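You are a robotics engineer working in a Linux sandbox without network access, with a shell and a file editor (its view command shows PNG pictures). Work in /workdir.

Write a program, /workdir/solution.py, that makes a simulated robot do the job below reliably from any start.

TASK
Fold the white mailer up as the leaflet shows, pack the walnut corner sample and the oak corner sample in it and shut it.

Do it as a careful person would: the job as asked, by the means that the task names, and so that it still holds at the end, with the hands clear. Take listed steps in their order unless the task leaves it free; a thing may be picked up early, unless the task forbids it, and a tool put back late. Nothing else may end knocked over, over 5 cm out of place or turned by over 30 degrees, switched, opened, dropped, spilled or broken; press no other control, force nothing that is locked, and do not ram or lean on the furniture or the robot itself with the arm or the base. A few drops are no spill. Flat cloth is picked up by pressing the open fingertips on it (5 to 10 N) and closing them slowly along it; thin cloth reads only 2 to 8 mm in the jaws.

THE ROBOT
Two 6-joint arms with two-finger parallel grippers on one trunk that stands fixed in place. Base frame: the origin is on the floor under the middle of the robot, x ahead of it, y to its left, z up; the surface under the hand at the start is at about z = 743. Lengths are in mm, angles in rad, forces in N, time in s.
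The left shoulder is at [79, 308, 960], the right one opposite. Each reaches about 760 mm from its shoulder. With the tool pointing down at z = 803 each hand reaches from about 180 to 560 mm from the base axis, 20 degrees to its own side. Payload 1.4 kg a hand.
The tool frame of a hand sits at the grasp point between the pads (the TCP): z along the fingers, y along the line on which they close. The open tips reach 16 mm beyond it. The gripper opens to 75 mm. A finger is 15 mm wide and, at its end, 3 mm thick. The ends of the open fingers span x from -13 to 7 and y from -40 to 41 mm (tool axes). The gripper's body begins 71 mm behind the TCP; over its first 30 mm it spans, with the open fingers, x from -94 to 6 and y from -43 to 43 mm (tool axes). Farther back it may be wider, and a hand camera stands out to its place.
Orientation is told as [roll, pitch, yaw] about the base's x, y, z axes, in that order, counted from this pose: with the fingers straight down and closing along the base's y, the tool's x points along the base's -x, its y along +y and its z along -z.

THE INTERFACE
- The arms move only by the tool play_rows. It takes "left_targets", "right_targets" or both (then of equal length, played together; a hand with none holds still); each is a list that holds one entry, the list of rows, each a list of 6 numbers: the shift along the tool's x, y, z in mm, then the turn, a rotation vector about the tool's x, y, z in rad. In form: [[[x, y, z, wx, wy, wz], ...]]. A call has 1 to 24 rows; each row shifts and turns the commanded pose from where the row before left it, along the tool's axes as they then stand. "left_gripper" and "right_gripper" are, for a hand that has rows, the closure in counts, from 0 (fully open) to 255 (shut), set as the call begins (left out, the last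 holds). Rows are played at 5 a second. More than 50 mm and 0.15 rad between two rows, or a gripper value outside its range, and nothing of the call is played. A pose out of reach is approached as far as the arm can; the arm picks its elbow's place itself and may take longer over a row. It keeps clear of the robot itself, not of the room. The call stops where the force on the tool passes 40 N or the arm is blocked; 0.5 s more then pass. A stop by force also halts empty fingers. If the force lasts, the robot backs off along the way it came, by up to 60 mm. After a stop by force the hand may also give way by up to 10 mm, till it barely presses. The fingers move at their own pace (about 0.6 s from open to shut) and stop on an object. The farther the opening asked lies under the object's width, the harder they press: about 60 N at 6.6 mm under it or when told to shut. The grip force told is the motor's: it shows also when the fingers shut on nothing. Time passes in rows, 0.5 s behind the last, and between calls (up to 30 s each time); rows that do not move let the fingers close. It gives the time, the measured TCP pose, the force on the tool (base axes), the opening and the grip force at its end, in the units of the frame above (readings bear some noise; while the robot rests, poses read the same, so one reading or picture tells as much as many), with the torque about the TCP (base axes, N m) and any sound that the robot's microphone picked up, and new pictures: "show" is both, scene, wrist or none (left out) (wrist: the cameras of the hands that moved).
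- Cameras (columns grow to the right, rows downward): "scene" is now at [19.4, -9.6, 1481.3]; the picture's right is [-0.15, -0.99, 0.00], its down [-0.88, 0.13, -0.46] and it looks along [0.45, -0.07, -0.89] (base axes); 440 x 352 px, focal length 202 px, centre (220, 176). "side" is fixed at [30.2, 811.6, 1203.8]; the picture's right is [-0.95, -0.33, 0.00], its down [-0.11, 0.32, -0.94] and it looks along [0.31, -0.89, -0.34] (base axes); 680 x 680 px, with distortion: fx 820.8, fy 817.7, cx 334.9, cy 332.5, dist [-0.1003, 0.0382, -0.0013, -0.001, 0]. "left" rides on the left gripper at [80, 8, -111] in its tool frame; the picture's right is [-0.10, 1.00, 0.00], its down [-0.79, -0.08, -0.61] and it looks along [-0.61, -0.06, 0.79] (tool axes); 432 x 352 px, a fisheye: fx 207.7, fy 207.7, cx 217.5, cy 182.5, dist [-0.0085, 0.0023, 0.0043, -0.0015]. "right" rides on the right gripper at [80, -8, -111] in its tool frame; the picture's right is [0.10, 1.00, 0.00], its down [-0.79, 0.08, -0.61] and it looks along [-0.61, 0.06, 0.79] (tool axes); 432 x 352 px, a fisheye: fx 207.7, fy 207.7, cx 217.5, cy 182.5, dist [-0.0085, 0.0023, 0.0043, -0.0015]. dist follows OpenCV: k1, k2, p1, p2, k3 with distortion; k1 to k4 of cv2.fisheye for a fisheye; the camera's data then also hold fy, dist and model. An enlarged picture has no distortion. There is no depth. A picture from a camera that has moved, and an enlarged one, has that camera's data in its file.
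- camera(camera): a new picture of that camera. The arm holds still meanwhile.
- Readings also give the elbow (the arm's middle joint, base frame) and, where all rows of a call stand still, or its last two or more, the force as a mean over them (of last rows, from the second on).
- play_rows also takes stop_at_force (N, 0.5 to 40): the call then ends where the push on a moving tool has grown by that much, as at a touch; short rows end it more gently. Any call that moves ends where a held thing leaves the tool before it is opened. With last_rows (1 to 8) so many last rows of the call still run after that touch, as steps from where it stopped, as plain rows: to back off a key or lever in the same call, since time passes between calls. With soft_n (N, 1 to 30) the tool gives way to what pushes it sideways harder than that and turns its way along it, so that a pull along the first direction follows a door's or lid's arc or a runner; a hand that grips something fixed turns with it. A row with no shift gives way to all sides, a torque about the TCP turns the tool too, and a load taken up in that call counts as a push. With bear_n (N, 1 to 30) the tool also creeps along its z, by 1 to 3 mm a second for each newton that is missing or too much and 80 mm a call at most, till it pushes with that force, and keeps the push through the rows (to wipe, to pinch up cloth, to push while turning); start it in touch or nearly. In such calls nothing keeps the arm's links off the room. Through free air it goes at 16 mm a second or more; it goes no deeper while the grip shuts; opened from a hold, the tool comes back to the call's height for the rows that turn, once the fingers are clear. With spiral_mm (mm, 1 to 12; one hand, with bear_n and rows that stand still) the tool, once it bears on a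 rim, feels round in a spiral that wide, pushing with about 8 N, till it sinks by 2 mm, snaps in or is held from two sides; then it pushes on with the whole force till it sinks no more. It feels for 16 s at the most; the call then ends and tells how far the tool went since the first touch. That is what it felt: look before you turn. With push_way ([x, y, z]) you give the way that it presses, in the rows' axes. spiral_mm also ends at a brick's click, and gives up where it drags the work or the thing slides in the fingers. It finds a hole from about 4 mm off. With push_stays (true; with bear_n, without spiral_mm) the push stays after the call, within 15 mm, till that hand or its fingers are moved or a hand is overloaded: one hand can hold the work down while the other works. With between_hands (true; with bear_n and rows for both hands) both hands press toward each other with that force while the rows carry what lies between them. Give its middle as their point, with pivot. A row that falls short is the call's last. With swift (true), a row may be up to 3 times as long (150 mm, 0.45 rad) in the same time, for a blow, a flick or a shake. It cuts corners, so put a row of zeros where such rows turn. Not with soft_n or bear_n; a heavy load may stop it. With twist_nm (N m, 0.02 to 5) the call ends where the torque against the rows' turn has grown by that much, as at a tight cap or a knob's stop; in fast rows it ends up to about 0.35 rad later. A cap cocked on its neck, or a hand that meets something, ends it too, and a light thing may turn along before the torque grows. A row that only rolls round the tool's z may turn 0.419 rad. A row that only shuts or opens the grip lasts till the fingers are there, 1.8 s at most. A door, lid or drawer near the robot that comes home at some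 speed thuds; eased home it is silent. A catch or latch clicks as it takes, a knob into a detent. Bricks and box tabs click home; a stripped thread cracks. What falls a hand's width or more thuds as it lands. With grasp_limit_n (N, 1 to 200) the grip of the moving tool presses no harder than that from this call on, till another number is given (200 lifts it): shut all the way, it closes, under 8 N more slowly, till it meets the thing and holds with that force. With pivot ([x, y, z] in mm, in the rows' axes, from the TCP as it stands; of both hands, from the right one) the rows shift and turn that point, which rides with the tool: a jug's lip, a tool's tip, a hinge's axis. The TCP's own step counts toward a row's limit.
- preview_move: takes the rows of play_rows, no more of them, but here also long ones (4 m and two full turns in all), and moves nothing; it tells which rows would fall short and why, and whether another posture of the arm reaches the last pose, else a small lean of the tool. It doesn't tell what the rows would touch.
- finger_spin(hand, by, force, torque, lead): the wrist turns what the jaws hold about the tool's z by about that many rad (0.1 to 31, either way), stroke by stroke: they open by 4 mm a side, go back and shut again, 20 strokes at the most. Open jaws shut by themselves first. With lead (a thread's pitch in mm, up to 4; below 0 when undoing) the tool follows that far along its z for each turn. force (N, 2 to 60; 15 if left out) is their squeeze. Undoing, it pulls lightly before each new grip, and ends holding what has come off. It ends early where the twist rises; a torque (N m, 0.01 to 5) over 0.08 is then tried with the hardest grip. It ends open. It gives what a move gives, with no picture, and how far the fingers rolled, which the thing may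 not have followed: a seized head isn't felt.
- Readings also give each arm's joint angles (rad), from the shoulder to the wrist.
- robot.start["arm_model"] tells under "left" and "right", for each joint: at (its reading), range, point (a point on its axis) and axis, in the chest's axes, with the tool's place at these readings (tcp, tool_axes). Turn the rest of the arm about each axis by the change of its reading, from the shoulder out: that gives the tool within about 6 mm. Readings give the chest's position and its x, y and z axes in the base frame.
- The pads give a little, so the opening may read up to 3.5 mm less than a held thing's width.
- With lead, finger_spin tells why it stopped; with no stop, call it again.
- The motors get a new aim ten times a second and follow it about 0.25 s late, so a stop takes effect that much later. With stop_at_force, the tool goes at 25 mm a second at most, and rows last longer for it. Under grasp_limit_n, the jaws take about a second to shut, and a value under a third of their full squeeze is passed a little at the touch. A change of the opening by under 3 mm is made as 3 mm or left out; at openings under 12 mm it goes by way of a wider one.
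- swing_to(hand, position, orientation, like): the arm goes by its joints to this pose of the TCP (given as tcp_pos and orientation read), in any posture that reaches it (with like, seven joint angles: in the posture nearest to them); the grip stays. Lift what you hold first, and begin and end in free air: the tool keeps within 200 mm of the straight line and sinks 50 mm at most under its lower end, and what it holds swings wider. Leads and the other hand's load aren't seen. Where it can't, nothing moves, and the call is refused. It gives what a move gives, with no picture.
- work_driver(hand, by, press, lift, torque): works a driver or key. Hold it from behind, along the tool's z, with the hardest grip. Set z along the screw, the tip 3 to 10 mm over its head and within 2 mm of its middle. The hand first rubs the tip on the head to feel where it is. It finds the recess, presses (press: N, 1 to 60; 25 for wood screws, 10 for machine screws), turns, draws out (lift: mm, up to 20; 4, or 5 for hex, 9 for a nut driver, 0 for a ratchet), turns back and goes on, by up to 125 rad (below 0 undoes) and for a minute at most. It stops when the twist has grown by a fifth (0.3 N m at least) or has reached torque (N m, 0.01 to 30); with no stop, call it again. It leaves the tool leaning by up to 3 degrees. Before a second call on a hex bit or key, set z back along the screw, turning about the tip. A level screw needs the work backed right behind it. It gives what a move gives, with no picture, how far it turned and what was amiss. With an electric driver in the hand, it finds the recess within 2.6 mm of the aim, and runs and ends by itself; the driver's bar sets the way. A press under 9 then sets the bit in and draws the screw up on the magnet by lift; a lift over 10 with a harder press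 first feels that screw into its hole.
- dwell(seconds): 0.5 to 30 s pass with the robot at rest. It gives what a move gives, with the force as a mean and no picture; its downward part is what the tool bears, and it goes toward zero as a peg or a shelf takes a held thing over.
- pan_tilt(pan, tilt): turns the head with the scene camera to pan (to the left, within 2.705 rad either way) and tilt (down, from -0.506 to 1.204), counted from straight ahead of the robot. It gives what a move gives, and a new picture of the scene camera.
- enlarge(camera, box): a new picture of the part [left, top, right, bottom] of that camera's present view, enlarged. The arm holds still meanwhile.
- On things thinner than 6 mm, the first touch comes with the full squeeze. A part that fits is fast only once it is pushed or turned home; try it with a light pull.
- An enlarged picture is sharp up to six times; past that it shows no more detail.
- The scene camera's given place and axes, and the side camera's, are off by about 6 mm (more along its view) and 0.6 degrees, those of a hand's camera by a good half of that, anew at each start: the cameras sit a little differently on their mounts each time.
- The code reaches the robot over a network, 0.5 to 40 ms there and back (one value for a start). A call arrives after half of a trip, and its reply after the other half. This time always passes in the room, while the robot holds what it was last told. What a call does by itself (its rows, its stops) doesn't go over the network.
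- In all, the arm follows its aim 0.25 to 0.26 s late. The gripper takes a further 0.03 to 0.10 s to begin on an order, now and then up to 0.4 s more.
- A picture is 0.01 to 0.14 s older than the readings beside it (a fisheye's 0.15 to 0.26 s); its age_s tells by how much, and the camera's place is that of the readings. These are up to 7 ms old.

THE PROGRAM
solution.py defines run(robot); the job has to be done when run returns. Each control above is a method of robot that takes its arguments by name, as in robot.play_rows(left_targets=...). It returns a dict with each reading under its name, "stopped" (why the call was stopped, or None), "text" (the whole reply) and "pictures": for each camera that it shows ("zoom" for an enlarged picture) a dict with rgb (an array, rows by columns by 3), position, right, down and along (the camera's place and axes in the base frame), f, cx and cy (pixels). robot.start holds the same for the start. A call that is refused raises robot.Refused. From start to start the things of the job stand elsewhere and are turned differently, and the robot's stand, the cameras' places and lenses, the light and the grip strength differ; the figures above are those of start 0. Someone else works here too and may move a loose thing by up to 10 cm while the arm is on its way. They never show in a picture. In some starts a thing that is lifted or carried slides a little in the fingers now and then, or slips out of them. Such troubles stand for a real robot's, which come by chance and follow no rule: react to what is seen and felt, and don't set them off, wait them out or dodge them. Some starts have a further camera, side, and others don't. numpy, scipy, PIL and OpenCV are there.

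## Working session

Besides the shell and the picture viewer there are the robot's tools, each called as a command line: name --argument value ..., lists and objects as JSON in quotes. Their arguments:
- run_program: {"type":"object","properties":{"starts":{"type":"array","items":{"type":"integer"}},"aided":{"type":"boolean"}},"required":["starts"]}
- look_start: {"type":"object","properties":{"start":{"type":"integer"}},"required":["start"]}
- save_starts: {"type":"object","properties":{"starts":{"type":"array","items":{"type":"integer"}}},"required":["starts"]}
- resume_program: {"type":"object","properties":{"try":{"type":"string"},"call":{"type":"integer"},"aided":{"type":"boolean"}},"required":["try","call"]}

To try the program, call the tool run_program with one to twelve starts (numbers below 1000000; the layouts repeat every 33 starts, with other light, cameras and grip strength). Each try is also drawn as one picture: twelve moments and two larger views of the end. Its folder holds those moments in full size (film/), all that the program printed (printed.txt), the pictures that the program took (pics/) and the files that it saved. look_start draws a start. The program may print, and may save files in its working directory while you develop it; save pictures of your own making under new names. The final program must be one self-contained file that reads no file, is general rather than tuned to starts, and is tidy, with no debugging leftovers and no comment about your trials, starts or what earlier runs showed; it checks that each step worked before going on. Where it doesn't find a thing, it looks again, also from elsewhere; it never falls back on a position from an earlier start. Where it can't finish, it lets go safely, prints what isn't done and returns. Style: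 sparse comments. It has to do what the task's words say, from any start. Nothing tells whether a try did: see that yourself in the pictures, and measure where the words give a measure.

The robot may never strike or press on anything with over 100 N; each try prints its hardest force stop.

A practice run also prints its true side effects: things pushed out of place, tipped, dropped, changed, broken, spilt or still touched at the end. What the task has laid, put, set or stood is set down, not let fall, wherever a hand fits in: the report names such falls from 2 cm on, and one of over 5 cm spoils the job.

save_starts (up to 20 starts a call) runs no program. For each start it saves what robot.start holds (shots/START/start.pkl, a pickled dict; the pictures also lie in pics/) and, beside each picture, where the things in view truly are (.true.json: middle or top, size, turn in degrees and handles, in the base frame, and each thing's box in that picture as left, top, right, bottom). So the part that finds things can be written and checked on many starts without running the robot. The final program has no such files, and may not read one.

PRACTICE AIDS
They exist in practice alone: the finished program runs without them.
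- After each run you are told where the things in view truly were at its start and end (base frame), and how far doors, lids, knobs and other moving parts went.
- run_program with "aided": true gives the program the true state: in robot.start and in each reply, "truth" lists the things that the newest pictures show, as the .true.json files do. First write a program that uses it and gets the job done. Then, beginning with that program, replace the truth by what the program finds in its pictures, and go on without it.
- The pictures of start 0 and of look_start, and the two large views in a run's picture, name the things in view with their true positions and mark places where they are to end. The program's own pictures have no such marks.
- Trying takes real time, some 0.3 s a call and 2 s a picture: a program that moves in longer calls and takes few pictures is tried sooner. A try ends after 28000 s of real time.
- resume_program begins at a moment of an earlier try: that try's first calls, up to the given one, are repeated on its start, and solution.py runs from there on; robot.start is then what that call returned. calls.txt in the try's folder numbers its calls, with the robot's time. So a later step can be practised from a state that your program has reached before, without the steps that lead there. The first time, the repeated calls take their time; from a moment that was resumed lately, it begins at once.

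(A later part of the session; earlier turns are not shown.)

```bash
cd /workdir && cat src/e_arm.py && cat src/c_box.py
```

```text
STICTION = vec(5.5, 24, 15, 12, 14, 12) / 1000
BACKLASH = vec(2.9, 1.5, 0.7, 1.6, 2.1, 1.5) / 1000
SAG = vec(0, 0, 0, 3.5, 2, 0) / 1000
STIFFNESS = vec(80, 80, 80, 10, 10, 10) * 1000
# Spread of the base's shift and turn, the joints' zeros, the camera's shift and turn, and the fading shift (mm, mrad).
SPREAD = vec(15, 15, 15, 12, 12, 12, 10, 15, 15, 60, 60, 60, 3, 3, 3, 5, 5, 5, 4, 4, 5, 25)
UNDOING = np.array([(0.22, 0, 0), (0, -0.17, -0.044), (-0.05, 0, 0)])
TIP = vec(0, 0, 16)
NO_PUSH = np.zeros(3)
SLAB = (vec(-200, -470, 822), vec(160, 470, 895))


def slab_distance(points):
    return np.linalg.norm(np.maximum(0, np.maximum(SLAB[0] - points, points - SLAB[1])), axis=-1)


def gap(a, b):
    """Least distance between two sets of balls."""
    return (np.linalg.norm(a[:, None, :3] - b[None, :, :3], axis=2) - a[:, None, 3] - b[None, :, 3]).min()


def span(A, B):
    D = inverse(A) @ B
    return max(np.linalg.norm(apply(D, TIP) - TIP), 130 * np.linalg.norm(turn_vector(D[:3, :3])))


def divided(path, step):
    return [blend(A, B, t, TIP) for A, B in zip(path, path[1:])
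            for t in np.linspace(0, 1, 2 + int(span(A, B) / step))[1:]]


def shortfall(reply):
    """By how much (about mm) a row fell short."""
    return max([0] + [max(float(mm), 20 * float(angle))
                      for mm, angle in re.findall(r'short by ([\d.]+) mm and ([\d.]+) rad', reply['text'])])


def hand_skin(opening):
    """Points on the fingers and on the palm, in the tool's axes."""
    points = [(x, y, z) for x in np.linspace(-94, 8, 9) for y in np.linspace(-43, 43, 8) for z in (-69, -86)]
    for back in range(0, 81, 10):
        thick, wide = np.interp(back, (0, 30, 75), (2.3, 7.5, 28)), np.interp(back, (0, 55), (7, 57))
        points += [(x, s * (opening / 2 + y), 16 - back) for x in np.linspace(-wide, 6, 2 + back // 15)
                   for y in (0, thick) for s in (1, -1)]
    return np.array(points)


def arm_balls(hand, T, j, opening):
    """The hand without its fingertips and the forearm, as rows of x, y, z and radius."""
    wide = max(33., opening / 2 + 12)
    palm = [(x, y, -76, 12) for x in (-6, -44, -82) for y in (-wide, 0, wide)]
    balls = np.array(palm + [(-44, 0, -120, 34), (-44, 0, -166, 38), (40, 0, -115, 8), (87, 0, -115, 20)])
    _, joints, axes = chain(hand, j)
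    arm = [joints[4] + 58 * axes[4]] + [joints[3] + t * (joints[2] - joints[3]) for t in np.linspace(0, 1, 6)]
    return np.r_[np.c_[apply(T, balls[:, :3]), balls[:, 3]], np.c_[arm, [38] * 7]]


class Arm:
    """One arm: its readings, its calibration and the aim that it was last given."""

    def __init__(self, hand, reading):
        self.hand = hand
        self.errors = np.zeros(len(SPREAD))
        self.command = self.pose_in(reading)
        self.mount = None
        self.read(reading)
        self.aim, self.lead, self.push = self.joints.copy(), np.zeros(6), NO_PUSH
        self.point, self.way, self.friction = TIP, np.zeros(6), np.array([STICTION, STICTION])

    def pose_in(self, reading):
        R = Rotation.from_euler('xyz', reading[self.hand + '_orientation']).as_matrix() @ DOWN
        return frame(R, reading[self.hand + '_tcp_pos'])

    def read(self, reading):
        self.raw = self.pose_in(reading)
        self.joints = solve_joints(self.hand, self.raw)[0]
        self.opening = reading[self.hand + '_opening']
        self.force = vec(*reading[self.hand + '_force'])
        self.lag = solve_joints(self.hand, self.command)[0] - self.joints
        self.links = self.joints - BACKLASH * np.clip(1.5 * self.lag / STICTION, -1, 1)

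    def base(self, errors):
        shoulder = vec(60, 300 * SIDE[self.hand], 960)
        return nudge(frame(None, shoulder), errors[:6]) @ frame(None, -shoulder)

    def joint_errors(self, j, errors):
        """The joints' zeros, their sag, and a shift that undoes the zeros' effect but fades as the arm stretches."""
        T, points, axes = chain(self.hand, j)
        lever = np.sum(np.cross(apply(T, (-44, 0, -110)) - points, -EZ) * axes, 1)
        J = np.r_[np.cross(axes, T[:3, 3] - points).T, axes.T] + 1e-6 * np.eye(6)
        step = np.linalg.solve(J, np.r_[UNDOING @ errors[9:12] + errors[18:21], 0, 0, 0])
        step /= max(1, 1000 * np.abs(step).max() / max(40, 120 + errors[21]))
        return errors[6:12] / 1000 + SAG * np.tanh(lever / 15) + step

    def pose_at(self, j, errors=None):
        errors = self.errors if errors is None else errors
        return self.base(errors) @ forward(self.hand, j + self.joint_errors(j, errors))

    def joints_for(self, T):
        true, margin = solve_joints(self.hand, inverse(self.base(self.errors)) @ T)
        j = true
        for _ in range(8):
            j, last = true - self.joint_errors(np.maximum(j, LOW), self.errors), j
            if np.abs(j - last).max() < 0.002:
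                break
        return j, min((j - LOW).min(), (HIGH - j).min(), margin + 0.12)

    @property
    def pose(self):
        return self.pose_at(self.links)

    @property
    def goal(self):
        return self.pose_at(self.aim)

    @property
    def camera(self):
        return nudge(self.pose @ self.mount, self.errors[12:18])

    def balls(self, T, opening=None):
        base = self.base(self.errors)
        T = inverse(base) @ T
        balls = arm_balls(self.hand, T, solve_joints(self.hand, T)[0], self.opening if opening is None else opening)
        return np.c_[apply(base, balls[:, :3]), balls[:, 3]]

    def body_gap(self, j, opening=None):
        """The room that is left before the robot's guard stops the arm short of its body."""
        balls = arm_balls(self.hand, forward(self.hand, j), j, self.opening if opening is None else opening)
        return (slab_distance(balls[:, :3]) - balls[:, 3]).min() - 22

    def parts(self):
        """The arm as it stands, as sets of balls whose hulls cover it."""
        skin, balls = hand_skin(self.opening), self.balls(self.pose)
        hand = np.c_[apply(self.pose, skin), np.zeros(len(skin))]
        joints = np.c_[apply(self.base(self.errors), chain(self.hand, self.joints)[1]), [48] * 6]
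        fingers = [hand[(skin[:, 2] > -68) & (s * skin[:, 1] >= 0)] for s in (1, -1)]
        rod = np.c_[balls[[9, 12], :3], (8, 8)]
        return fingers + [hand[skin[:, 2] < -68], rod, balls[12:13], balls[9:11], balls[[10, 13]], balls[[10, 14]],
                          joints[1:3], joints[2:4]]

    def calibrate(self, views):
        """views: link angles with the camera pose that was seen there. Returns each view's miss in mm."""
        def misses(errors):
            out = []
            for j, camera in views:
                T = self.pose_at(j, errors)
                D = inverse(T) @ camera @ inverse(nudge(self.mount, errors[12:18]))
                out.append(np.r_[D[:3, 3], 200 * turn_vector(D[:3, :3])])
            return np.array(out)
        for loss in ('soft_l1', 'cauchy'):
            self.errors = least_squares(lambda e: np.r_[misses(e).ravel() / 0.7, e / SPREAD], self.errors,
                                        loss=loss, f_scale=3, x_scale=SPREAD, max_nfev=20).x
        return np.linalg.norm(misses(self.errors), axis=1)

    def commanded(self):
        """The pose to ask for so that the soft joints reach the aim and give the push."""
        T, points, axes = chain(self.hand, self.aim)
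        give = np.cross(axes, apply(T, self.point) - points) / STIFFNESS[:, None]
        for slant in (0, 0.05, 0.1, 0.15, 0.2):
            push = self.push + slant * max(0, -self.push[2]) * EX
            j = np.clip(self.aim + self.lead + give @ push, LOW + 0.005, HIGH - 0.005)
            if self.push[2] > -2 or self.body_gap(j) > -3:
                break
        return forward(self.hand, j)

    def sliding_lag(self, way):
        return np.where(way > 0, self.friction[0], -self.friction[1])

    def step_to(self, T, push):
        j = self.joints_for(T)[0]
        d = j - self.aim
        full = self.sliding_lag(d) + np.sign(d) * BACKLASH
        self.lead += (full - self.lead) * np.minimum(np.abs(d) / 0.003, 1)
        self.aim, self.push = j, push
        self.way = np.where(np.abs(d) > 0.003, np.sign(d), 0)
        return self.commanded()

    def learn_friction(self):
        for row, way in enumerate((1, -1)):
            seen = np.clip(way * self.lag, 0.2 * STICTION, 1.7 * STICTION)
            self.friction[row] += 0.4 * (seen - self.friction[row]) * (self.way == way)

    def trim(self):
        """Moves the few joints that bring the fingertip home best, and lets the others stick."""
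        T, points, axes = chain(self.hand, self.joints)
        J = np.cross(axes, apply(T, TIP) - points).T
        miss = apply(self.goal, TIP) - apply(self.pose, TIP)
        options = []
        for n in (1, 2, 3):
            for used in map(list, itertools.combinations(range(5), n)):
                d = np.zeros(6)
                d[used] = np.linalg.solve(J[:, used].T @ J[:, used] + 900 * np.eye(n), J[:, used].T @ miss)
                doubt = np.where(d * self.way > 0, 0.002, 0.003)[used] * np.linalg.norm(J[:, used], axis=0)
                skew = 60 * axes.T @ (self.links + d - self.aim)
                options.append((np.sum((J @ d - miss) ** 2) + np.sum(doubt ** 2) + np.sum(skew ** 2), d))
        d = min(options, key=lambda o: o[0])[1]
        lag = np.sign(d) * np.maximum(np.abs(self.sliding_lag(d)), np.minimum(np.sign(d) * self.lag, 2 * STICTION))
        self.lead, self.way = self.joints + d + lag - self.aim, np.sign(d)
        return self.commanded()


class Hands:
    """Moves both arms along paths of true tool poses."""

    def __init__(self, robot):
        self.robot = robot
        self.arms = {hand: Arm(hand, robot.start) for hand in SIDE}
        self.heard = ''
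        self.carrying = False
        self.astray = set()
        self.table = 750.

    def clearance(self, hand, T, opening=None):
        """How far (about mm) a pose is from the joints' limits, the robot's body and the board."""
        arm = self.arms[hand]
        (j, margin), balls = arm.joints_for(T), arm.balls(T, opening)
        return vec(200 * margin - 6, arm.body_gap(j, opening), (balls[:, 2] - balls[:, 3]).min() - self.table)

    def room(self, hand, T, opening=None):
        return self.clearance(hand, T, opening).min()

    def reachable(self, hand, T):
        """The pose itself, or the nearest one that the arm can take with its working point in the same place."""
        arm = self.arms[hand]
        if self.room(hand, T) > 2:
            return T

        def misses(j):
            P = arm.pose_at(j)
            D = inverse(T) @ P
            return np.r_[3 * (apply(D, arm.point) - arm.point), turn_vector(D[:3, :3]) * (30, 15, 30),
                         np.minimum(self.clearance(hand, P)[1:] - 4, 0)]
        low, high = LOW + 0.045, HIGH - 0.045
        fits = [least_squares(misses, np.clip(j, low + 0.01, high - 0.01), bounds=(low, high), max_nfev=25, ftol=1e-3)
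                for j in (arm.joints_for(T)[0], arm.aim)]
        best = min(fits, key=lambda fit: fit.cost)
        RELAXED(self, hand, T, arm.pose_at(best.x))
        if best.cost > 60 and not DRY:
            raise Trouble(f'a place is out of the {hand} hand\'s reach')
        return arm.pose_at(best.x)

    def take(self, reply):
        if 'left_tcp_pos' in reply:
            for arm in self.arms.values():
                arm.read(reply)
        self.heard += ' '.join(line for line in reply['text'].split('\n') if 'click' in line or 'thud' in line)
        return reply

    def within_row_limits(self, poses):
        fine = {hand: [self.arms[hand].command] for hand in poses}
        for group in zip(*poses.values()):
            starts = [fine[hand][-1] for hand in poses]
            steps = [inverse(A) @ B for A, B in zip(starts, group)]
            n = 1 + int(max(max(np.linalg.norm(D[:3, 3]) / 48, np.linalg.norm(turn_vector(D[:3, :3])) / 0.145)
                            for D in steps))
            for hand, A, B in zip(poses, starts, group):
                fine[hand] += [blend(A, B, (i + 1) / n, np.zeros(3)) for i in range(n)]
        return fine

    def send(self, poses, openings=None, **options):
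        for hand, mm in (openings or {}).items():
            options[hand + '_gripper'] = int(np.clip(round(255 * (1 - mm / 75)), 0, 255))
        while True:
            fine = self.within_row_limits(poses)
            for hand, path in fine.items():
                steps = [inverse(A) @ B for A, B in zip(path, path[1:25])]
                options[hand + '_targets'] = [[np.r_[D[:3, 3], turn_vector(D[:3, :3])].tolist() for D in steps]]
            reply = self.robot.play_rows(**options)
            stop, done = reply['stopped'] or '', len(steps)
            wanted = {hand: [arm.command] for hand, arm in self.arms.items()}
            for hand, arm in self.arms.items():
                arm.command = arm.pose_in(reply) if stop else fine[hand][done] if hand in fine else arm.command
            self.take(reply)
            self.astray = set() if stop else self.astray | set(fine) if shortfall(reply) else self.astray
            # Card that only brushes both fingers counts as held, and its leaving ends the call.
            if 'left the tool' in stop and not self.carrying:
                done = min(done, max(1, int(re.search(r'row (\d+)', stop + ' row 1').group(1)) - 1))
                left = {hand: path[done:done + 1] + path[done:] for hand, path in fine.items()}
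                poses = {hand: left.get(hand) or wanted[hand] * max(map(len, left.values())) for hand in SIDE}
            elif stop or shortfall(reply) > 1.5:
                for arm in self.arms.values():
                    arm.aim, arm.lead, arm.push = arm.joints.copy(), np.zeros(6), NO_PUSH
                raise Trouble('a move was cut short')
            else:
                poses = {hand: path[done + 1:] for hand, path in fine.items()}
                if not any(poses.values()):
                    return reply

    def renew_command(self, hand):
        """A row that fell short leaves the command unknown; a swing on the spot sets it anew."""
        arm = self.arms[hand]
        angles = Rotation.from_matrix(arm.command[:3, :3] @ DOWN).as_euler('xyz')
        try:
            self.take(self.robot.swing_to(hand=hand, position=arm.command[:3, 3].tolist(), orientation=angles.tolist()))
            self.astray.discard(hand)
        except self.robot.Refused as e:
            LOG('REFUSED', e)

    def move(self, paths, speed=60., pushes=None, openings=None, **options):
        """paths: for each hand a pose or equally many poses. pushes: the force to reach, at the end or at each pose."""
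        pushes = pushes or {}
        paths = {h: [self.arms[h].goal] + (list(p) if np.ndim(p) == 3 else [p]) for h, p in paths.items()}
        count = max([2] + [len(p) for p in paths.values()])
        for hand in {**(openings or {}), **pushes}:
            paths.setdefault(hand, [self.arms[hand].goal] * count)
        marks = []
        for k in range(count - 1):
            length = max(span(p[k], p[k + 1]) for p in paths.values())
            n = max(int(np.ceil(length / (speed / 5) - 0.01)), 3 if pushes and count == 2 else 1)
            marks += [(k, (i + 1) / n) for i in range(n)]
        poses = {}
        for hand, p in paths.items():
            arm = self.arms[hand]
            path = [self.reachable(hand, blend(p[k], p[k + 1], t, TIP)) for k, t in marks]
            push = np.asarray(pushes.get(hand, arm.push), float)
            push = np.r_[[arm.push], push] if push.ndim == 2 else np.linspace(arm.push, push, count)
            poses[hand] = [arm.step_to(T, (1 - t) * push[k] + t * push[k + 1]) for T, (k, t) in zip(path, marks)]
        return self.send(poses, openings, **options)

    def settle(self, *hands, within=1.5, tries=4):
        """In free air: brings the fingertips to their aim."""
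        self.send({h: [self.arms[h].command] for h in hands})
        for _ in range(tries):
            for h in hands:
                self.arms[h].learn_friction()
            hands = [h for h in hands if self.miss(h) > within]
            if not hands:
                break
            self.send({h: [self.arms[h].trim()] * 2 for h in hands})

    def miss(self, hand):
        arm = self.arms[hand]
        return np.linalg.norm(apply(arm.pose, TIP) - apply(arm.goal, TIP))

    def grip(self, openings, **options):
        return self.send({h: [self.arms[h].command] * 2 for h in openings}, openings, **options)

    def obstacles(self):
        return np.zeros((1, 3))

    def crowding(self, hand, poses, opening, things):
        """How much a path comes too near to the things, the other arm and the arm's own limits."""
        arm, other = self.arms[hand], self.arms[OTHER[hand]]
        skin, beside, total = hand_skin(opening), other.balls(other.goal), 0.
        for T in poses:
            balls = arm.balls(T, opening)
            body = np.r_[np.c_[apply(T, skin), np.zeros(len(skin))], balls[9:]]
            free = (things.query(body[:, :3], distance_upper_bound=60)[0] - body[:, 3]).min()
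            total += max(0, 14 - free) ** 2 + max(0, 32 - gap(balls, beside)) ** 2 + 4 * max(0, 4 - self.room(hand, T, opening)) ** 2
        return total

    def travel(self, hand, B, over=0., opening=None, speed=200.):
        """Through free air: up to the height `over`, across by the clearest of several detours, and down."""
        arm, things = self.arms[hand], cKDTree(self.obstacles())
        A, opening = arm.goal, arm.opening if opening is None else opening
        B = self.reachable(hand, B)
        A1, B1 = (self.reachable(hand, shifted(T, EZ * max(0., over - apply(T, TIP)[2]))) for T in (A, B))
        detours = itertools.product((0, -30, -70, 40), SIDE[hand] * vec(0, 60, 140), (0, 40, 100))
        options = []
        for detour in sorted(detours, key=np.linalg.norm):
            A2, B2 = shifted(A1, detour), shifted(B1, detour)
            ja, jb = arm.joints_for(A2)[0], arm.joints_for(B2)[0]
            across = []
            for t in np.linspace(0, 1, 7):
                T = arm.pose_at(ja + t * (jb - ja))
                straight = frame(T[:3, :3], (1 - t) * A2[:3, 3] + t * B2[:3, 3])
                across.append(straight if arm.joints_for(straight)[1] > 0 else T)
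            for path in ([A1, *across[1:-1], B1], [A1, *across, B1]):
                cost = self.crowding(hand, divided(path, 18), min(opening, arm.opening), things)
                options.append((cost + 0.3 * np.linalg.norm(detour), path))
            if min(cost for cost, _ in options) < 0.3 * np.linalg.norm(detour) + 10:
                break
        cost, path = min(options, key=lambda o: o[0])
        if cost > 150: LOG('CROWDED', hand, cost, [f.name for f in traceback.extract_stack()[-4:-1]])
        if span(A, A1) > 1:
            self.move({hand: A1}, speed / 2)
        narrower = {hand: opening} if opening < arm.opening - 3 else None
        self.move({hand: path[1:]}, speed, openings=narrower, grasp_limit_n=200)
        if hand in self.astray:
            self.renew_command(hand)
        if opening > arm.opening + 3:
            self.grip({hand: opening})
        if span(B1, B) > 1:
            self.move({hand: B}, speed / 2)


# The mailer's cutting pattern (mm): x runs from the front wall to the lid, y to the left.
HALF = 1.5
WALL_X, WALL_Y, HEIGHT = 66.5, 108.2, 63.
EAR_Y, TOP_Y, INNER_Y, END_Y = 105., 171.4, 178.1, 240.
LID_X, TUCK_X, END_X, WING_Y = 129.5, 259., 315., 97.


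def both_sides(points):
    return points + [(x, -y) for x, y in points[::-1]]


def cutting_pattern():
    """name: (parent, point on the crease, axis of the fold, outline)."""
    panels = {
        'base': (None, (0, 0), EX, both_sides([(-WALL_X, WALL_Y), (WALL_X, WALL_Y)])),
        'front': ('base', (-WALL_X, 0), EY,
                  both_sides([(-119.3, 3.5), (-123, 9), (-129.7, 11), (-129.7, 105.5), (-WALL_X, 105.5)])),
        'back': ('base', (WALL_X, 0), -EY, both_sides([(WALL_X, 105.5), (LID_X, 105.5)])),
        'lid': ('back', (LID_X, 0), -EY, both_sides([(LID_X, 97.8), (TUCK_X, 97.8)])),
        'tuck': ('lid', (TUCK_X, 0), -EY,
                 both_sides([(TUCK_X, 92.6), (293, 92.6), (304, 89.7), (312, 81.5), (END_X, 70)]))}
    for name, s in SIDE.items():
        def add(key, parent, y, outline):
            points = [(a, s * b) for a, b in outline]
            panels[f'{name} {key}'] = (parent, (0, s * y), s * EX, points[::s])
        ear = [(70, EAR_Y), (70, 164.3), (73.7, 168), (112, 168), (125, 142.7), (127.3, EAR_Y)]
        add('front ear', 'front', EAR_Y, [(-x, y) for x, y in ear[::-1]])
        add('back ear', 'back', EAR_Y, ear)
        add('outer', 'base', WALL_Y, [(-68, WALL_Y), (-68, TOP_Y), (68, TOP_Y), (68, WALL_Y)])
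        add('top', f'{name} outer', TOP_Y, [(-63.6, TOP_Y), (-63.6, INNER_Y), (63.6, INNER_Y), (63.6, TOP_Y)])
        add('inner', f'{name} top', INNER_Y,
            [(-63.5, INNER_Y), (-61, END_Y), (-48, END_Y), (-46, 242.7), (-24, 242.7), (-22, END_Y),
             (22, END_Y), (24, 242.7), (46, 242.7), (48, END_Y), (61, END_Y), (63.5, INNER_Y)])
        add('wing', 'lid', WING_Y, [(132, WING_Y), (133.3, 106), (138, 115.2), (146, 124.7), (160, 136),
                                    (186, 151.3), (233, 151.3), (252, WING_Y)])
    return {k: (parent, vec(*point, 0), axis, np.array([(x, y, 0.) for x, y in outline]))
            for k, (parent, point, axis, outline) in panels.items()}


PANELS = cutting_pattern()


def inside(outline, xy):
    hit = np.zeros(len(xy), bool)
    for a, b in zip(outline, np.roll(outline, -1, 0)):
        if a[1] != b[1]:
            crossing = a[0] + (xy[:, 1] - a[1]) * (b[0] - a[0]) / (b[1] - a[1])
            hit ^= ((a[1] > xy[:, 1]) != (b[1] > xy[:, 1])) & (xy[:, 0] < crossing)
    return hit


def edge_samples(step=6.):
    """Points along all panel edges: panel, point, outward normal, and whether the flat blank ends there."""
    names, points, normals = [], [], []
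    for name, (_, _, _, outline) in PANELS.items():
        for a, b in zip(outline, np.roll(outline, -1, 0)):
            n = int(np.linalg.norm(b - a) / step) if np.linalg.norm(b - a) > 9 else 0
            for t in (np.arange(n) + 0.5) / max(n, 1):
                names.append(name)
                points.append(a + t * (b - a))
                normals.append(np.cross(EZ, unit(b - a)))
    points, normals = np.array(points), np.array(normals)
    covered = np.any([inside(p[3], points + 6 * normals) for p in PANELS.values()], 0)
    return np.array(names), points, normals, ~covered


EDGE_PANEL, EDGE_POINT, EDGE_NORMAL, EDGE_IS_RIM = edge_samples()
RIM, RIM_NORMAL = EDGE_POINT[EDGE_IS_RIM] + HALF * EZ, EDGE_NORMAL[EDGE_IS_RIM]


def face_samples(name, step=6.):
    outline = PANELS[name][3]
    grid = np.array([(x, y, 0) for x in np.arange(-130, END_X, step) for y in np.arange(-END_Y, END_Y, step)])
    return np.r_[grid[inside(outline, grid)], EDGE_POINT[EDGE_PANEL == name], outline]


FACES = {name: face_samples(name) for name in PANELS}


def panel_frames(pose, angles):
    frames = {None: pose}
    for name, (parent, point, axis, _) in PANELS.items():
        frames[name] = frames[parent] @ about(point, axis, angles.get(name, 0.))
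    return frames


def flat_pose(x, y, z, heading):
    return frame(turn(EZ * rad(heading)), (x, y, z))


def heading_of(T):
    return deg(np.arctan2(T[1, 0], T[0, 0]))
```

```bash
cd /workdir && cat lib0.py src/dev.py 2>/dev/null || cat dev.py; ls; ls src
```

```text
import sys
L,R='left','right'
def tip(b,h): a=b.arms[h]; return apply(inverse(b.box)@a.pose,a.point),b.box[:3,:3].T@a.force
def TRACK(b):
    b.overview(); T=Spy.truth; m=T['white mailer']; n=m['n']; A,B=[vec(0,0)],[m['centre'][:2]]
    for k,t in T.items():
        if k in NAMES and t['n']>=n-1: b.angles[NAMES[k]]=t['now']
    F=panel_frames(np.eye(4),b.angles)
    for k,p in (('front wall',(-66.5,0)),('back wall',(66.5,0)),('left outer wall',(0,108.2)),('right outer wall',(0,-108.2)),('lid',(129.5,0)),('left wall top',(0,171.4)),('right wall top',(0,-171.4))):
        if k in T and T[k]['n']==n: A.append(apply(F[NAMES[k]],(*p,0))[:2]); B.append(T[k]['pivot'][:2])
    A,B=np.array(A),np.array(B)
    x=least_squares(lambda x:np.r_[(apply(flat_pose(x[0],x[1],0,x[2]),np.c_[A,0*A[:,0]])[:,:2]-B).ravel(),x[2]-m['yaw']-90],[*m['centre'][:2],m['yaw']+90]).x
    T=flat_pose(x[0],x[1],0,x[2])
    if not hasattr(b,'t0'): b.t0=b.box@inverse(T)
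    b.box=b.t0@T
def why(b,h,T,op=0):
    B=b.arms[h].balls(T,op); j,m=b.arms[h].joints_for(T)
    return '%4.0f %4.0f %4.0f'%(200*m,min(99,(slab_distance(B[:,:3])-B[:,3]).min()),min(99,(B[:,2]-B[:,3]).min()-b.table))
def cloud(op):
    P=[]
    for l in np.arange(0,80,5.):
        th=np.interp(l,(0,30,75),(2.3,7.5,28)); x0=np.interp(l,(0,55),(-7,-57))
        P+=[(x,s*(op/2+y),16-l,0 if l<38 else 1) for x in np.linspace(x0,6,2+int(l/10)) for y in (0,th) for s in (1,-1)]
    P+=[(x,y,z,2) for x in np.linspace(-94,6,12) for y in np.linspace(-43,43,10) for z in (-71,-86)]
    P+=[(-44+31*np.cos(a),31*np.sin(a),z,3) for a in np.arange(0,6.28,.3) for z in np.arange(-95,-200,-10)]
    P+=[(x,0,-115,4) for x in range(-10,80,6)]+[(87+x,y,-115+z,4) for x in (-14,0,14) for y in (-22,-11,0,11,22) for z in (-14,0,14)]
    P=np.array(P,float); return P[:,:3],P[:,3].astype(int)
def card_distance(F,name,pts):
    q=apply(inverse(F[name]),pts); O=PANELS[name][3]; a=O[:,:2]; d=np.roll(a,-1,0)-a
    t=np.clip(((q[:,None,:2]-a)*d).sum(2)/(d*d).sum(1),0,1); e=np.linalg.norm(q[:,None,:2]-a-t[...,None]*d,axis=2).min(1)
    return np.hypot(np.where(inside(O,q),0,e),q[:,2])-HALF
def touch(b,h,T,op=0,box=None,lim=8,**ang):
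    F=panel_frames(b.box if box is None else box,{**b.angles,**{k.replace('_',' '):v for k,v in ang.items()}}); P,k=cloud(op); P=apply(T,P); out=[]
    B=b.arms[h].balls(T,op)[-7:]
    for n in PANELS:
        d=card_distance(F,n,P)
        out+=[f"{w}/{n}:{d[k==i].min():.0f}" for i,w in enumerate(('tip','fing','palm','neck','cam')) if d[k==i].min()<lim]
        d=(card_distance(F,n,B[:,:3])-B[:,3]).min()
        if d<lim: out.append(f'arm/{n}:{d:.0f}')
    return ' '.join(out).replace('left ','L').replace('right ','R')
def start(robot,ck='006_start22/ck_cal.pkl'):
    b=RESUME(Spy(robot),Job,ck)
    if ck.startswith('006'):
        for a in b.arms.values(): a.way,a.friction=np.zeros(6),np.array([STICTION,STICTION])
    b.__dict__.setdefault('carrying',False)
    for a in b.arms.values():
        if len(a.errors)==18: a.errors=np.r_[a.errors,-UNDOING@a.errors[9:12],0]
    b.angles={**{k:0. for k in PANELS if k!="base"},**b.angles}
    return b
def _look(b,label=''):
    if DRY: return
    prior=(b.box.copy(),dict(b.angles)); n0=Spy.n; F=panel_frames(b.box,b.angles)
    pic=b.close_up(np.concatenate([apply(F[k],p[3]) for k,p in PANELS.items()]),6); TRACK(b)
    fresh={NAMES[k]:t['now'] for k,t in Spy.truth.items() if k in NAMES and t['n']>n0}
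    b.angles.update({**prior[1],**fresh}); m=Spy.truth['white mailer']
    pickle.dump(dict(pic={**pic,'rgb':np.uint8(np.clip(pic['rgb'],0,255))},head=b.head,prior=prior,box=b.box,fresh=fresh,tilt=m['tilt'],stage=getattr(b,'stage',''),
        parts=[p for a in b.arms.values() for p in a.parts()],samples=b.samples,fixtures=b.fixtures.astype('f2')[::3]),open(f'look_{Spy.n:04d}.pkl','wb'))
    D=inverse(prior[0])@b.box; short=lambda k:k.replace('left ','L').replace('right ','R').replace('front ear','fe').replace('back ear','be')
    LOG('look',f"moved({D[0,3]:.0f},{D[1,3]:.0f},{heading_of(D):.0f}) t{m['tilt']}",*[f'{short(k)}={v:.0f}' for k,v in fresh.items() if abs(v-prior[1][k])>2.5]); CHECK(b,Spy.n)
Folder.look=_look
def SEE(b,h,label,at=(0,0,30)):
    if not DRY: LOG(label,tip(b,h)[0],'to',apply(inverse(b.box)@b.arms[h].goal,b.arms[h].point),'op',b.arms[h].opening,' '.join(x for x in ANG(b,at).split() if '=' not in x or not ONLY or x.split('=')[0] in ONLY))
def HIT(b,h,T,op,label,lim=3,**ang):
    if DRY:
        s=touch(b,h,T,op,lim=lim,**ang).replace(' ear','ear')
        s=' '.join(x for x in s.split() if not x.startswith('tip') or int(x.split(':')[1])<-1)
        if s: print('   hit',label,s)
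def clear(b,h,T,op,states,skip=('base',),tipl=0):
    P,k=cloud(op); P=apply(T,P[P[:,2]<=16-tipl]); B=b.arms[h].balls(T,op)[-7:]; best=(99,'')
    for st in states:
        F=panel_frames(b.box,{**b.angles,**st})
        for n in PANELS:
            if n not in skip: best=min(best,(min(card_distance(F,n,P).min(),(card_distance(F,n,B[:,:3])-B[:,3]).min()),n))
    return best
ONLY=[]
def ZOOM(b,h,p,r,label):
    if DRY: return
    from PIL import Image, ImageDraw
    pic=b.hand_view(h); u,v=to_pixels(pic,apply(inverse(b.arms[h].camera)@b.box,p)); u=np.clip(u,r,432-r); v=np.clip(v,.8*r,352-.8*r)
    q=b.robot.enlarge(camera=h,box=[int(u-r),int(v-.8*r),int(u+r),int(v+.8*r)])['pictures']['zoom']
    im=Image.fromarray(q['rgb']).resize((480,384),Image.LANCZOS); ImageDraw.Draw(im).text((3,3),f'{Spy.n} {label}',fill=(255,255,0),font_size=16,stroke_width=1,stroke_fill=(0,0,0))
    im.save(f'snap_{Spy.n:04d}.jpg',quality=88)
def cam_pose(b,h,target,Rm,dist):
    a=b.arms[h]; M=nudge(a.mount,a.errors[12:18]); return b.at(target,Rm,M[:3,3]+dist*M[:3,2])
def RECT(b,h,p,half,label):
    if DRY: return
    from PIL import Image, ImageDraw
    pic=b.hand_view(h); V=inverse(b.arms[h].camera)@b.box; u,v=to_pixels(pic,apply(V,p)); r=max(36,1.3*half*207/apply(V,p)[2]); v=min(v,352-.8*r)
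    q=b.robot.enlarge(camera=h,box=[int(u-r),int(v-.8*r),int(u+r),int(v+.8*r)])['pictures']['zoom']
    k=240/half; J,I=np.meshgrid(np.arange(480)-240,np.arange(384)-192); P=np.stack([p[0]+J/k,p[1]-I/k,p[2]+0*I],-1)
    uv=to_pixels(q,apply(inverse(camera_frame(q))@camera_frame(pic)@V,P.reshape(-1,3))).reshape(384,480,2).astype('f')
    im=Image.fromarray(cv2.remap(q['rgb'],uv,None,cv2.INTER_CUBIC)); d=ImageDraw.Draw(im)
    for y in range(int(p[1]-half),int(p[1]+half)):
        i=192-(y-p[1])*k; d.line((0,i,20 if y%2 else 40,i),fill=(255,0,0))
        if y%2==0: d.text((42,i-6),str(y),fill=(255,0,0))
    im.save(f'snap_{Spy.n:04d}.jpg',quality=92)
def SIDES(b,h,t):
    if DRY: return
    s=ANG(b,(0,100*SIDE[h],50)); Z=b.box[:3,:3].T@b.arms[h].pose[:3,2]
    LOG(t,b.arms[h].force.round(),b.where(h),'lean %.0f'%deg(np.arctan2(-SIDE[h]*Z[1],-Z[2])),b.arms[h].opening,*[Spy.truth.get(h+' '+k,{}).get('now') for k in('outer wall','wall top','inner wall')],s[:14])
LAGS=[]
_send=Hands.send
def _spy_send(b,poses,*a,**k):
    r=_send(b,poses,*a,**k)
    if not DRY:
        st=[f.name for f in traceback.extract_stack()[-5:-1]]
        for h in poses: A=b.arms[h]; LAGS.append((Spy.n,h,st,A.aim.copy(),A.way.copy(),A.lag.copy(),A.push.copy(),A.lead.copy(),A.joints.copy()))
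        pickle.dump(LAGS,open('lags.pkl','wb'))
    return r
Hands.send=_spy_send
def STAGE(b,what): b.stage=what; LOG('STAGE',what)
def RELAXED(b,h,T,P):
    w=deg(turn_vector((inverse(T)@P)[:3,:3]))
    if np.linalg.norm(w)>6 and getattr(RELAXED,'n',0)<Spy.n-5: RELAXED.n=Spy.n; LOG('RELAXED',h,w.round(),[f.name for f in traceback.extract_stack()[-6:-2]])
def full(robot,steps='set_up look fold_up fill shut',ck=None):
    b=start(robot,ck) if ck else Job(Spy(robot))
    try:
        for f in steps.split(): getattr(b,f)()
        LOG('DONE')
    except Trouble as e: LOG('GAVE UP',e)
    except Exception: LOG('CRASH',traceback.format_exc()[-900:])
def again(robot,steps):
    full(robot,steps,find_ck(robot))
def find_ck(robot):
    import glob
    for d in sorted(glob.glob('/workdir/runs/*'))[::-1]:
        try: calls=[l.split() for l in open(d+'/calls.txt')]
        except OSError: continue
        for c in calls[::-1]:
            if c[0].isdigit() and abs(float(c[1])-robot.start['time'])<.35 and glob.glob(f'{d}/ck_{c[0]}.pkl'):
                A=pickle.load(open(f'{d}/ck_{c[0]}.pkl','rb'))[1]['arms']
                if 'left_tcp_pos' not in robot.start or all(np.linalg.norm(A[h]['raw'][:3,3]-robot.start[h+'_tcp_pos'])<3 for h in SIDE): LOG('FROM',d,c[0]); return f'{d[14:]}/ck_{c[0]}.pkl'
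import pickle, traceback
np.set_printoptions(suppress=True,precision=1,linewidth=200)
_LOGF=open('log.txt','w')
def LOG(*a):
    print(f'[{Spy.n}]',*[round(float(x),2) if isinstance(x,(float,np.floating)) else x for x in a],file=_LOGF,flush=True)
class Spy:
    n=0; truth={}; shots=[]
    def __init__(s,robot): s._r=robot; s.start=robot.start; s.Refused=robot.Refused; s.note(robot.start)
    def note(s,r):
        for t in r.get('truth') or []: Spy.truth[t['name'].replace('white mailer ','')]=dict(t,n=Spy.n)
    def __getattr__(s,k):
        f=getattr(s._r,k)
        def g(**a):
            Spy.n+=1; r=f(**a); s.note(r)
            if r.get('stopped'): LOG('STOPPED',r['stopped'][:70],r['left_force'],r['right_force'])
            if k=='play_rows':
                for l in r['text'].split('\n'):
                    if not l.startswith(('time','left_','right_','chest','head','stops so far','stopped in','left joints','right joints')) and l.strip(): LOG('TEXT',l[:220])
            return r
        return g
def CHECK(b,name):
    d={k:v for k,v in b.__dict__.items() if k!='robot'}
    pickle.dump((Spy.n,d),open(f'ck_{name}.pkl','wb')); LOG('CHECKPOINT',name)
def RESUME(robot,cls,path):
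    n,d=pickle.load(open('/workdir/runs/'+path,'rb')); b=cls.__new__(cls); b.__dict__.update(d); b.robot=robot; Spy.n=n; b.plan=Plan()
    for k,v in dict(astray=set(),samples=[],fixtures=np.zeros((1,3)),whites={},middle_y=0).items(): b.__dict__.setdefault(k,v)
    for h,a in list(b.arms.items()):
        x=Arm.__new__(Arm); x.__dict__.update(a); b.arms[h]=x
    return b
def CHECK(b,name):
    d={k:v for k,v in b.__dict__.items() if k not in('robot','plan')}; d['scene']={**b.scene,'rgb':np.zeros((352,440,0))}; d['arms']={h:a.__dict__ for h,a in b.arms.items()}
    pickle.dump((Spy.n,d),open(f'ck_{name}.pkl','wb'))
    if isinstance(name,str): LOG('CHECKPOINT',name)
def SNAP(b,label,cam='side',at=(20,0,50),half=210):
    from PIL import Image, ImageDraw
    n0=Spy.n
    if cam=='side':
        if not hasattr(b,'side'): b.side=b.robot.start['pictures'].get('side')
        c=b.side
        if c is None: cam='scene'
    if cam=='side':
        d=apply(b.box,at)-c['position']; z=d@c['along']; u=c['cx']+c['f']*(d@c['right'])/z; v=c['cy']+c['f']*(d@c['down'])/z; r=half*c['f']/z
        u=np.clip(u,r,680-r); v=np.clip(v,.8*r,680-.8*r)
        p=b.robot.enlarge(camera='side',box=[int(u-r),int(v-.8*r),int(u+r),int(v+.8*r)])['pictures']['zoom']
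    elif cam=='scene': p=b.close_up(apply(b.box,np.array(at)+np.array([[-.7,-1,0],[.7,1,0]])*half*.8),0)
    elif half<100:
        pic=b.robot.camera(camera=cam)['pictures'][cam] if not hasattr(b,'w'+cam) else getattr(b,'w'+cam); setattr(b,'w'+cam,pic)
        u,v=to_pixels(pic,apply(inverse(b.arms[cam].mount),b.arms[cam].point)); r=half*1.4; u=np.clip(u,r,432-r); v=np.clip(v,.8*r,352-.8*r)
        p=b.robot.enlarge(camera=cam,box=[int(u-r),int(v-.8*r),int(u+r),int(v+.8*r)])['pictures']['zoom']
    else: p=b.robot.camera(camera=cam)['pictures'][cam]
    im=Image.fromarray(np.uint8(np.clip(p['rgb'],0,255))).resize((480,384),Image.LANCZOS); ImageDraw.Draw(im).text((3,3),f'{Spy.n} {label}',fill=(255,255,0),font_size=16,stroke_width=1,stroke_fill=(0,0,0))
    im.save(f'snap_{Spy.n:04d}.jpg',quality=88); CHECK(b,Spy.n)
    T={k:t for k,t in Spy.truth.items() if t['n']>n0}
    short=lambda k:k.replace('left ','L').replace('right ','R').replace(' wall','').replace('wall ','').replace('front ear','fe').replace('back ear','be').replace('lid wing','wing').replace(' flap','')
    m=T.get('white mailer')
    LOG('SNAP',label) if label[0].isdigit() else LOG('SNAP',label,*([m['centre'],m['yaw']+90,'tilt',m['tilt']] if m else []),' '.join(f"{short(k)}={t['now']:.0f}" for k,t in sorted(T.items()) if 'now' in t and abs(t['now'])>.5))
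def TIPS(b,h): a=b.arms[h]; I=inverse(b.box); return apply(I@a.pose,TIP),apply(I@a.goal,TIP),I[:3,:3]@a.force
def ANG(b,at=(0,0,20)):
    n0=Spy.n; b.close_up(apply(b.box,np.array(at)+np.array([[-.7,-1,0],[.7,1,0]])*60),0)
    T={k:t for k,t in Spy.truth.items() if t['n']>n0}
    short=lambda k:k.replace('left ','L').replace('right ','R').replace(' wall','').replace('wall ','').replace('front ear','fe').replace('back ear','be').replace('lid wing','wing').replace(' flap','')
    m=T.get('white mailer')
    return (f"({m['centre'][0]:.0f},{m['centre'][1]:.0f},{m['yaw']+90:.0f}) t{m['tilt']} " if m else '')+' '.join(f"{short(k)}={t['now']:.0f}" for k,t in sorted(T.items()) if 'now' in t and abs(t['now'])>.5)
NAMES={'front wall':'front','back wall':'back','lid':'lid','tuck flap':'tuck'}
for _s in SIDE: NAMES.update({f'{_s} {a}':f'{_s} {c}' for a,c in [('front ear','front ear'),('back ear','back ear'),('outer wall','outer'),('wall top','top'),('inner wall','inner'),('lid wing','wing')]})
def TRUE(b,at=(0,0,20)):
    s=ANG(b,at)
    for k,t in Spy.truth.items():
        if k in NAMES: b.angles[NAMES[k]]=t['now']
    return s
DRY=False
__pycache__
benches.pkl
build.sh
cal.pkl
dev.py
dl.py
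dry.py
e.py
errs.pkl
exp.py
exp1.py
go.sh
grid.pkl
grid.py
last.sh
lay.pkl
lay.py
lib0.py
lib_old.py
m.png
m2.png
mont.py
off.py
pics
q.py
runs
shots
solution.py
src
start0
sum.sh
t.py
t0.py
t1.py
t2.py
t3.py
t4.py
t5.py
t6.py
t7.py
t8.py
t9.py
a_kin.py
b_cam.py
c_box.py
d_see.py
e_arm.py
f_cell.py
g_fold.py
h_carry.py
i_job.py
```

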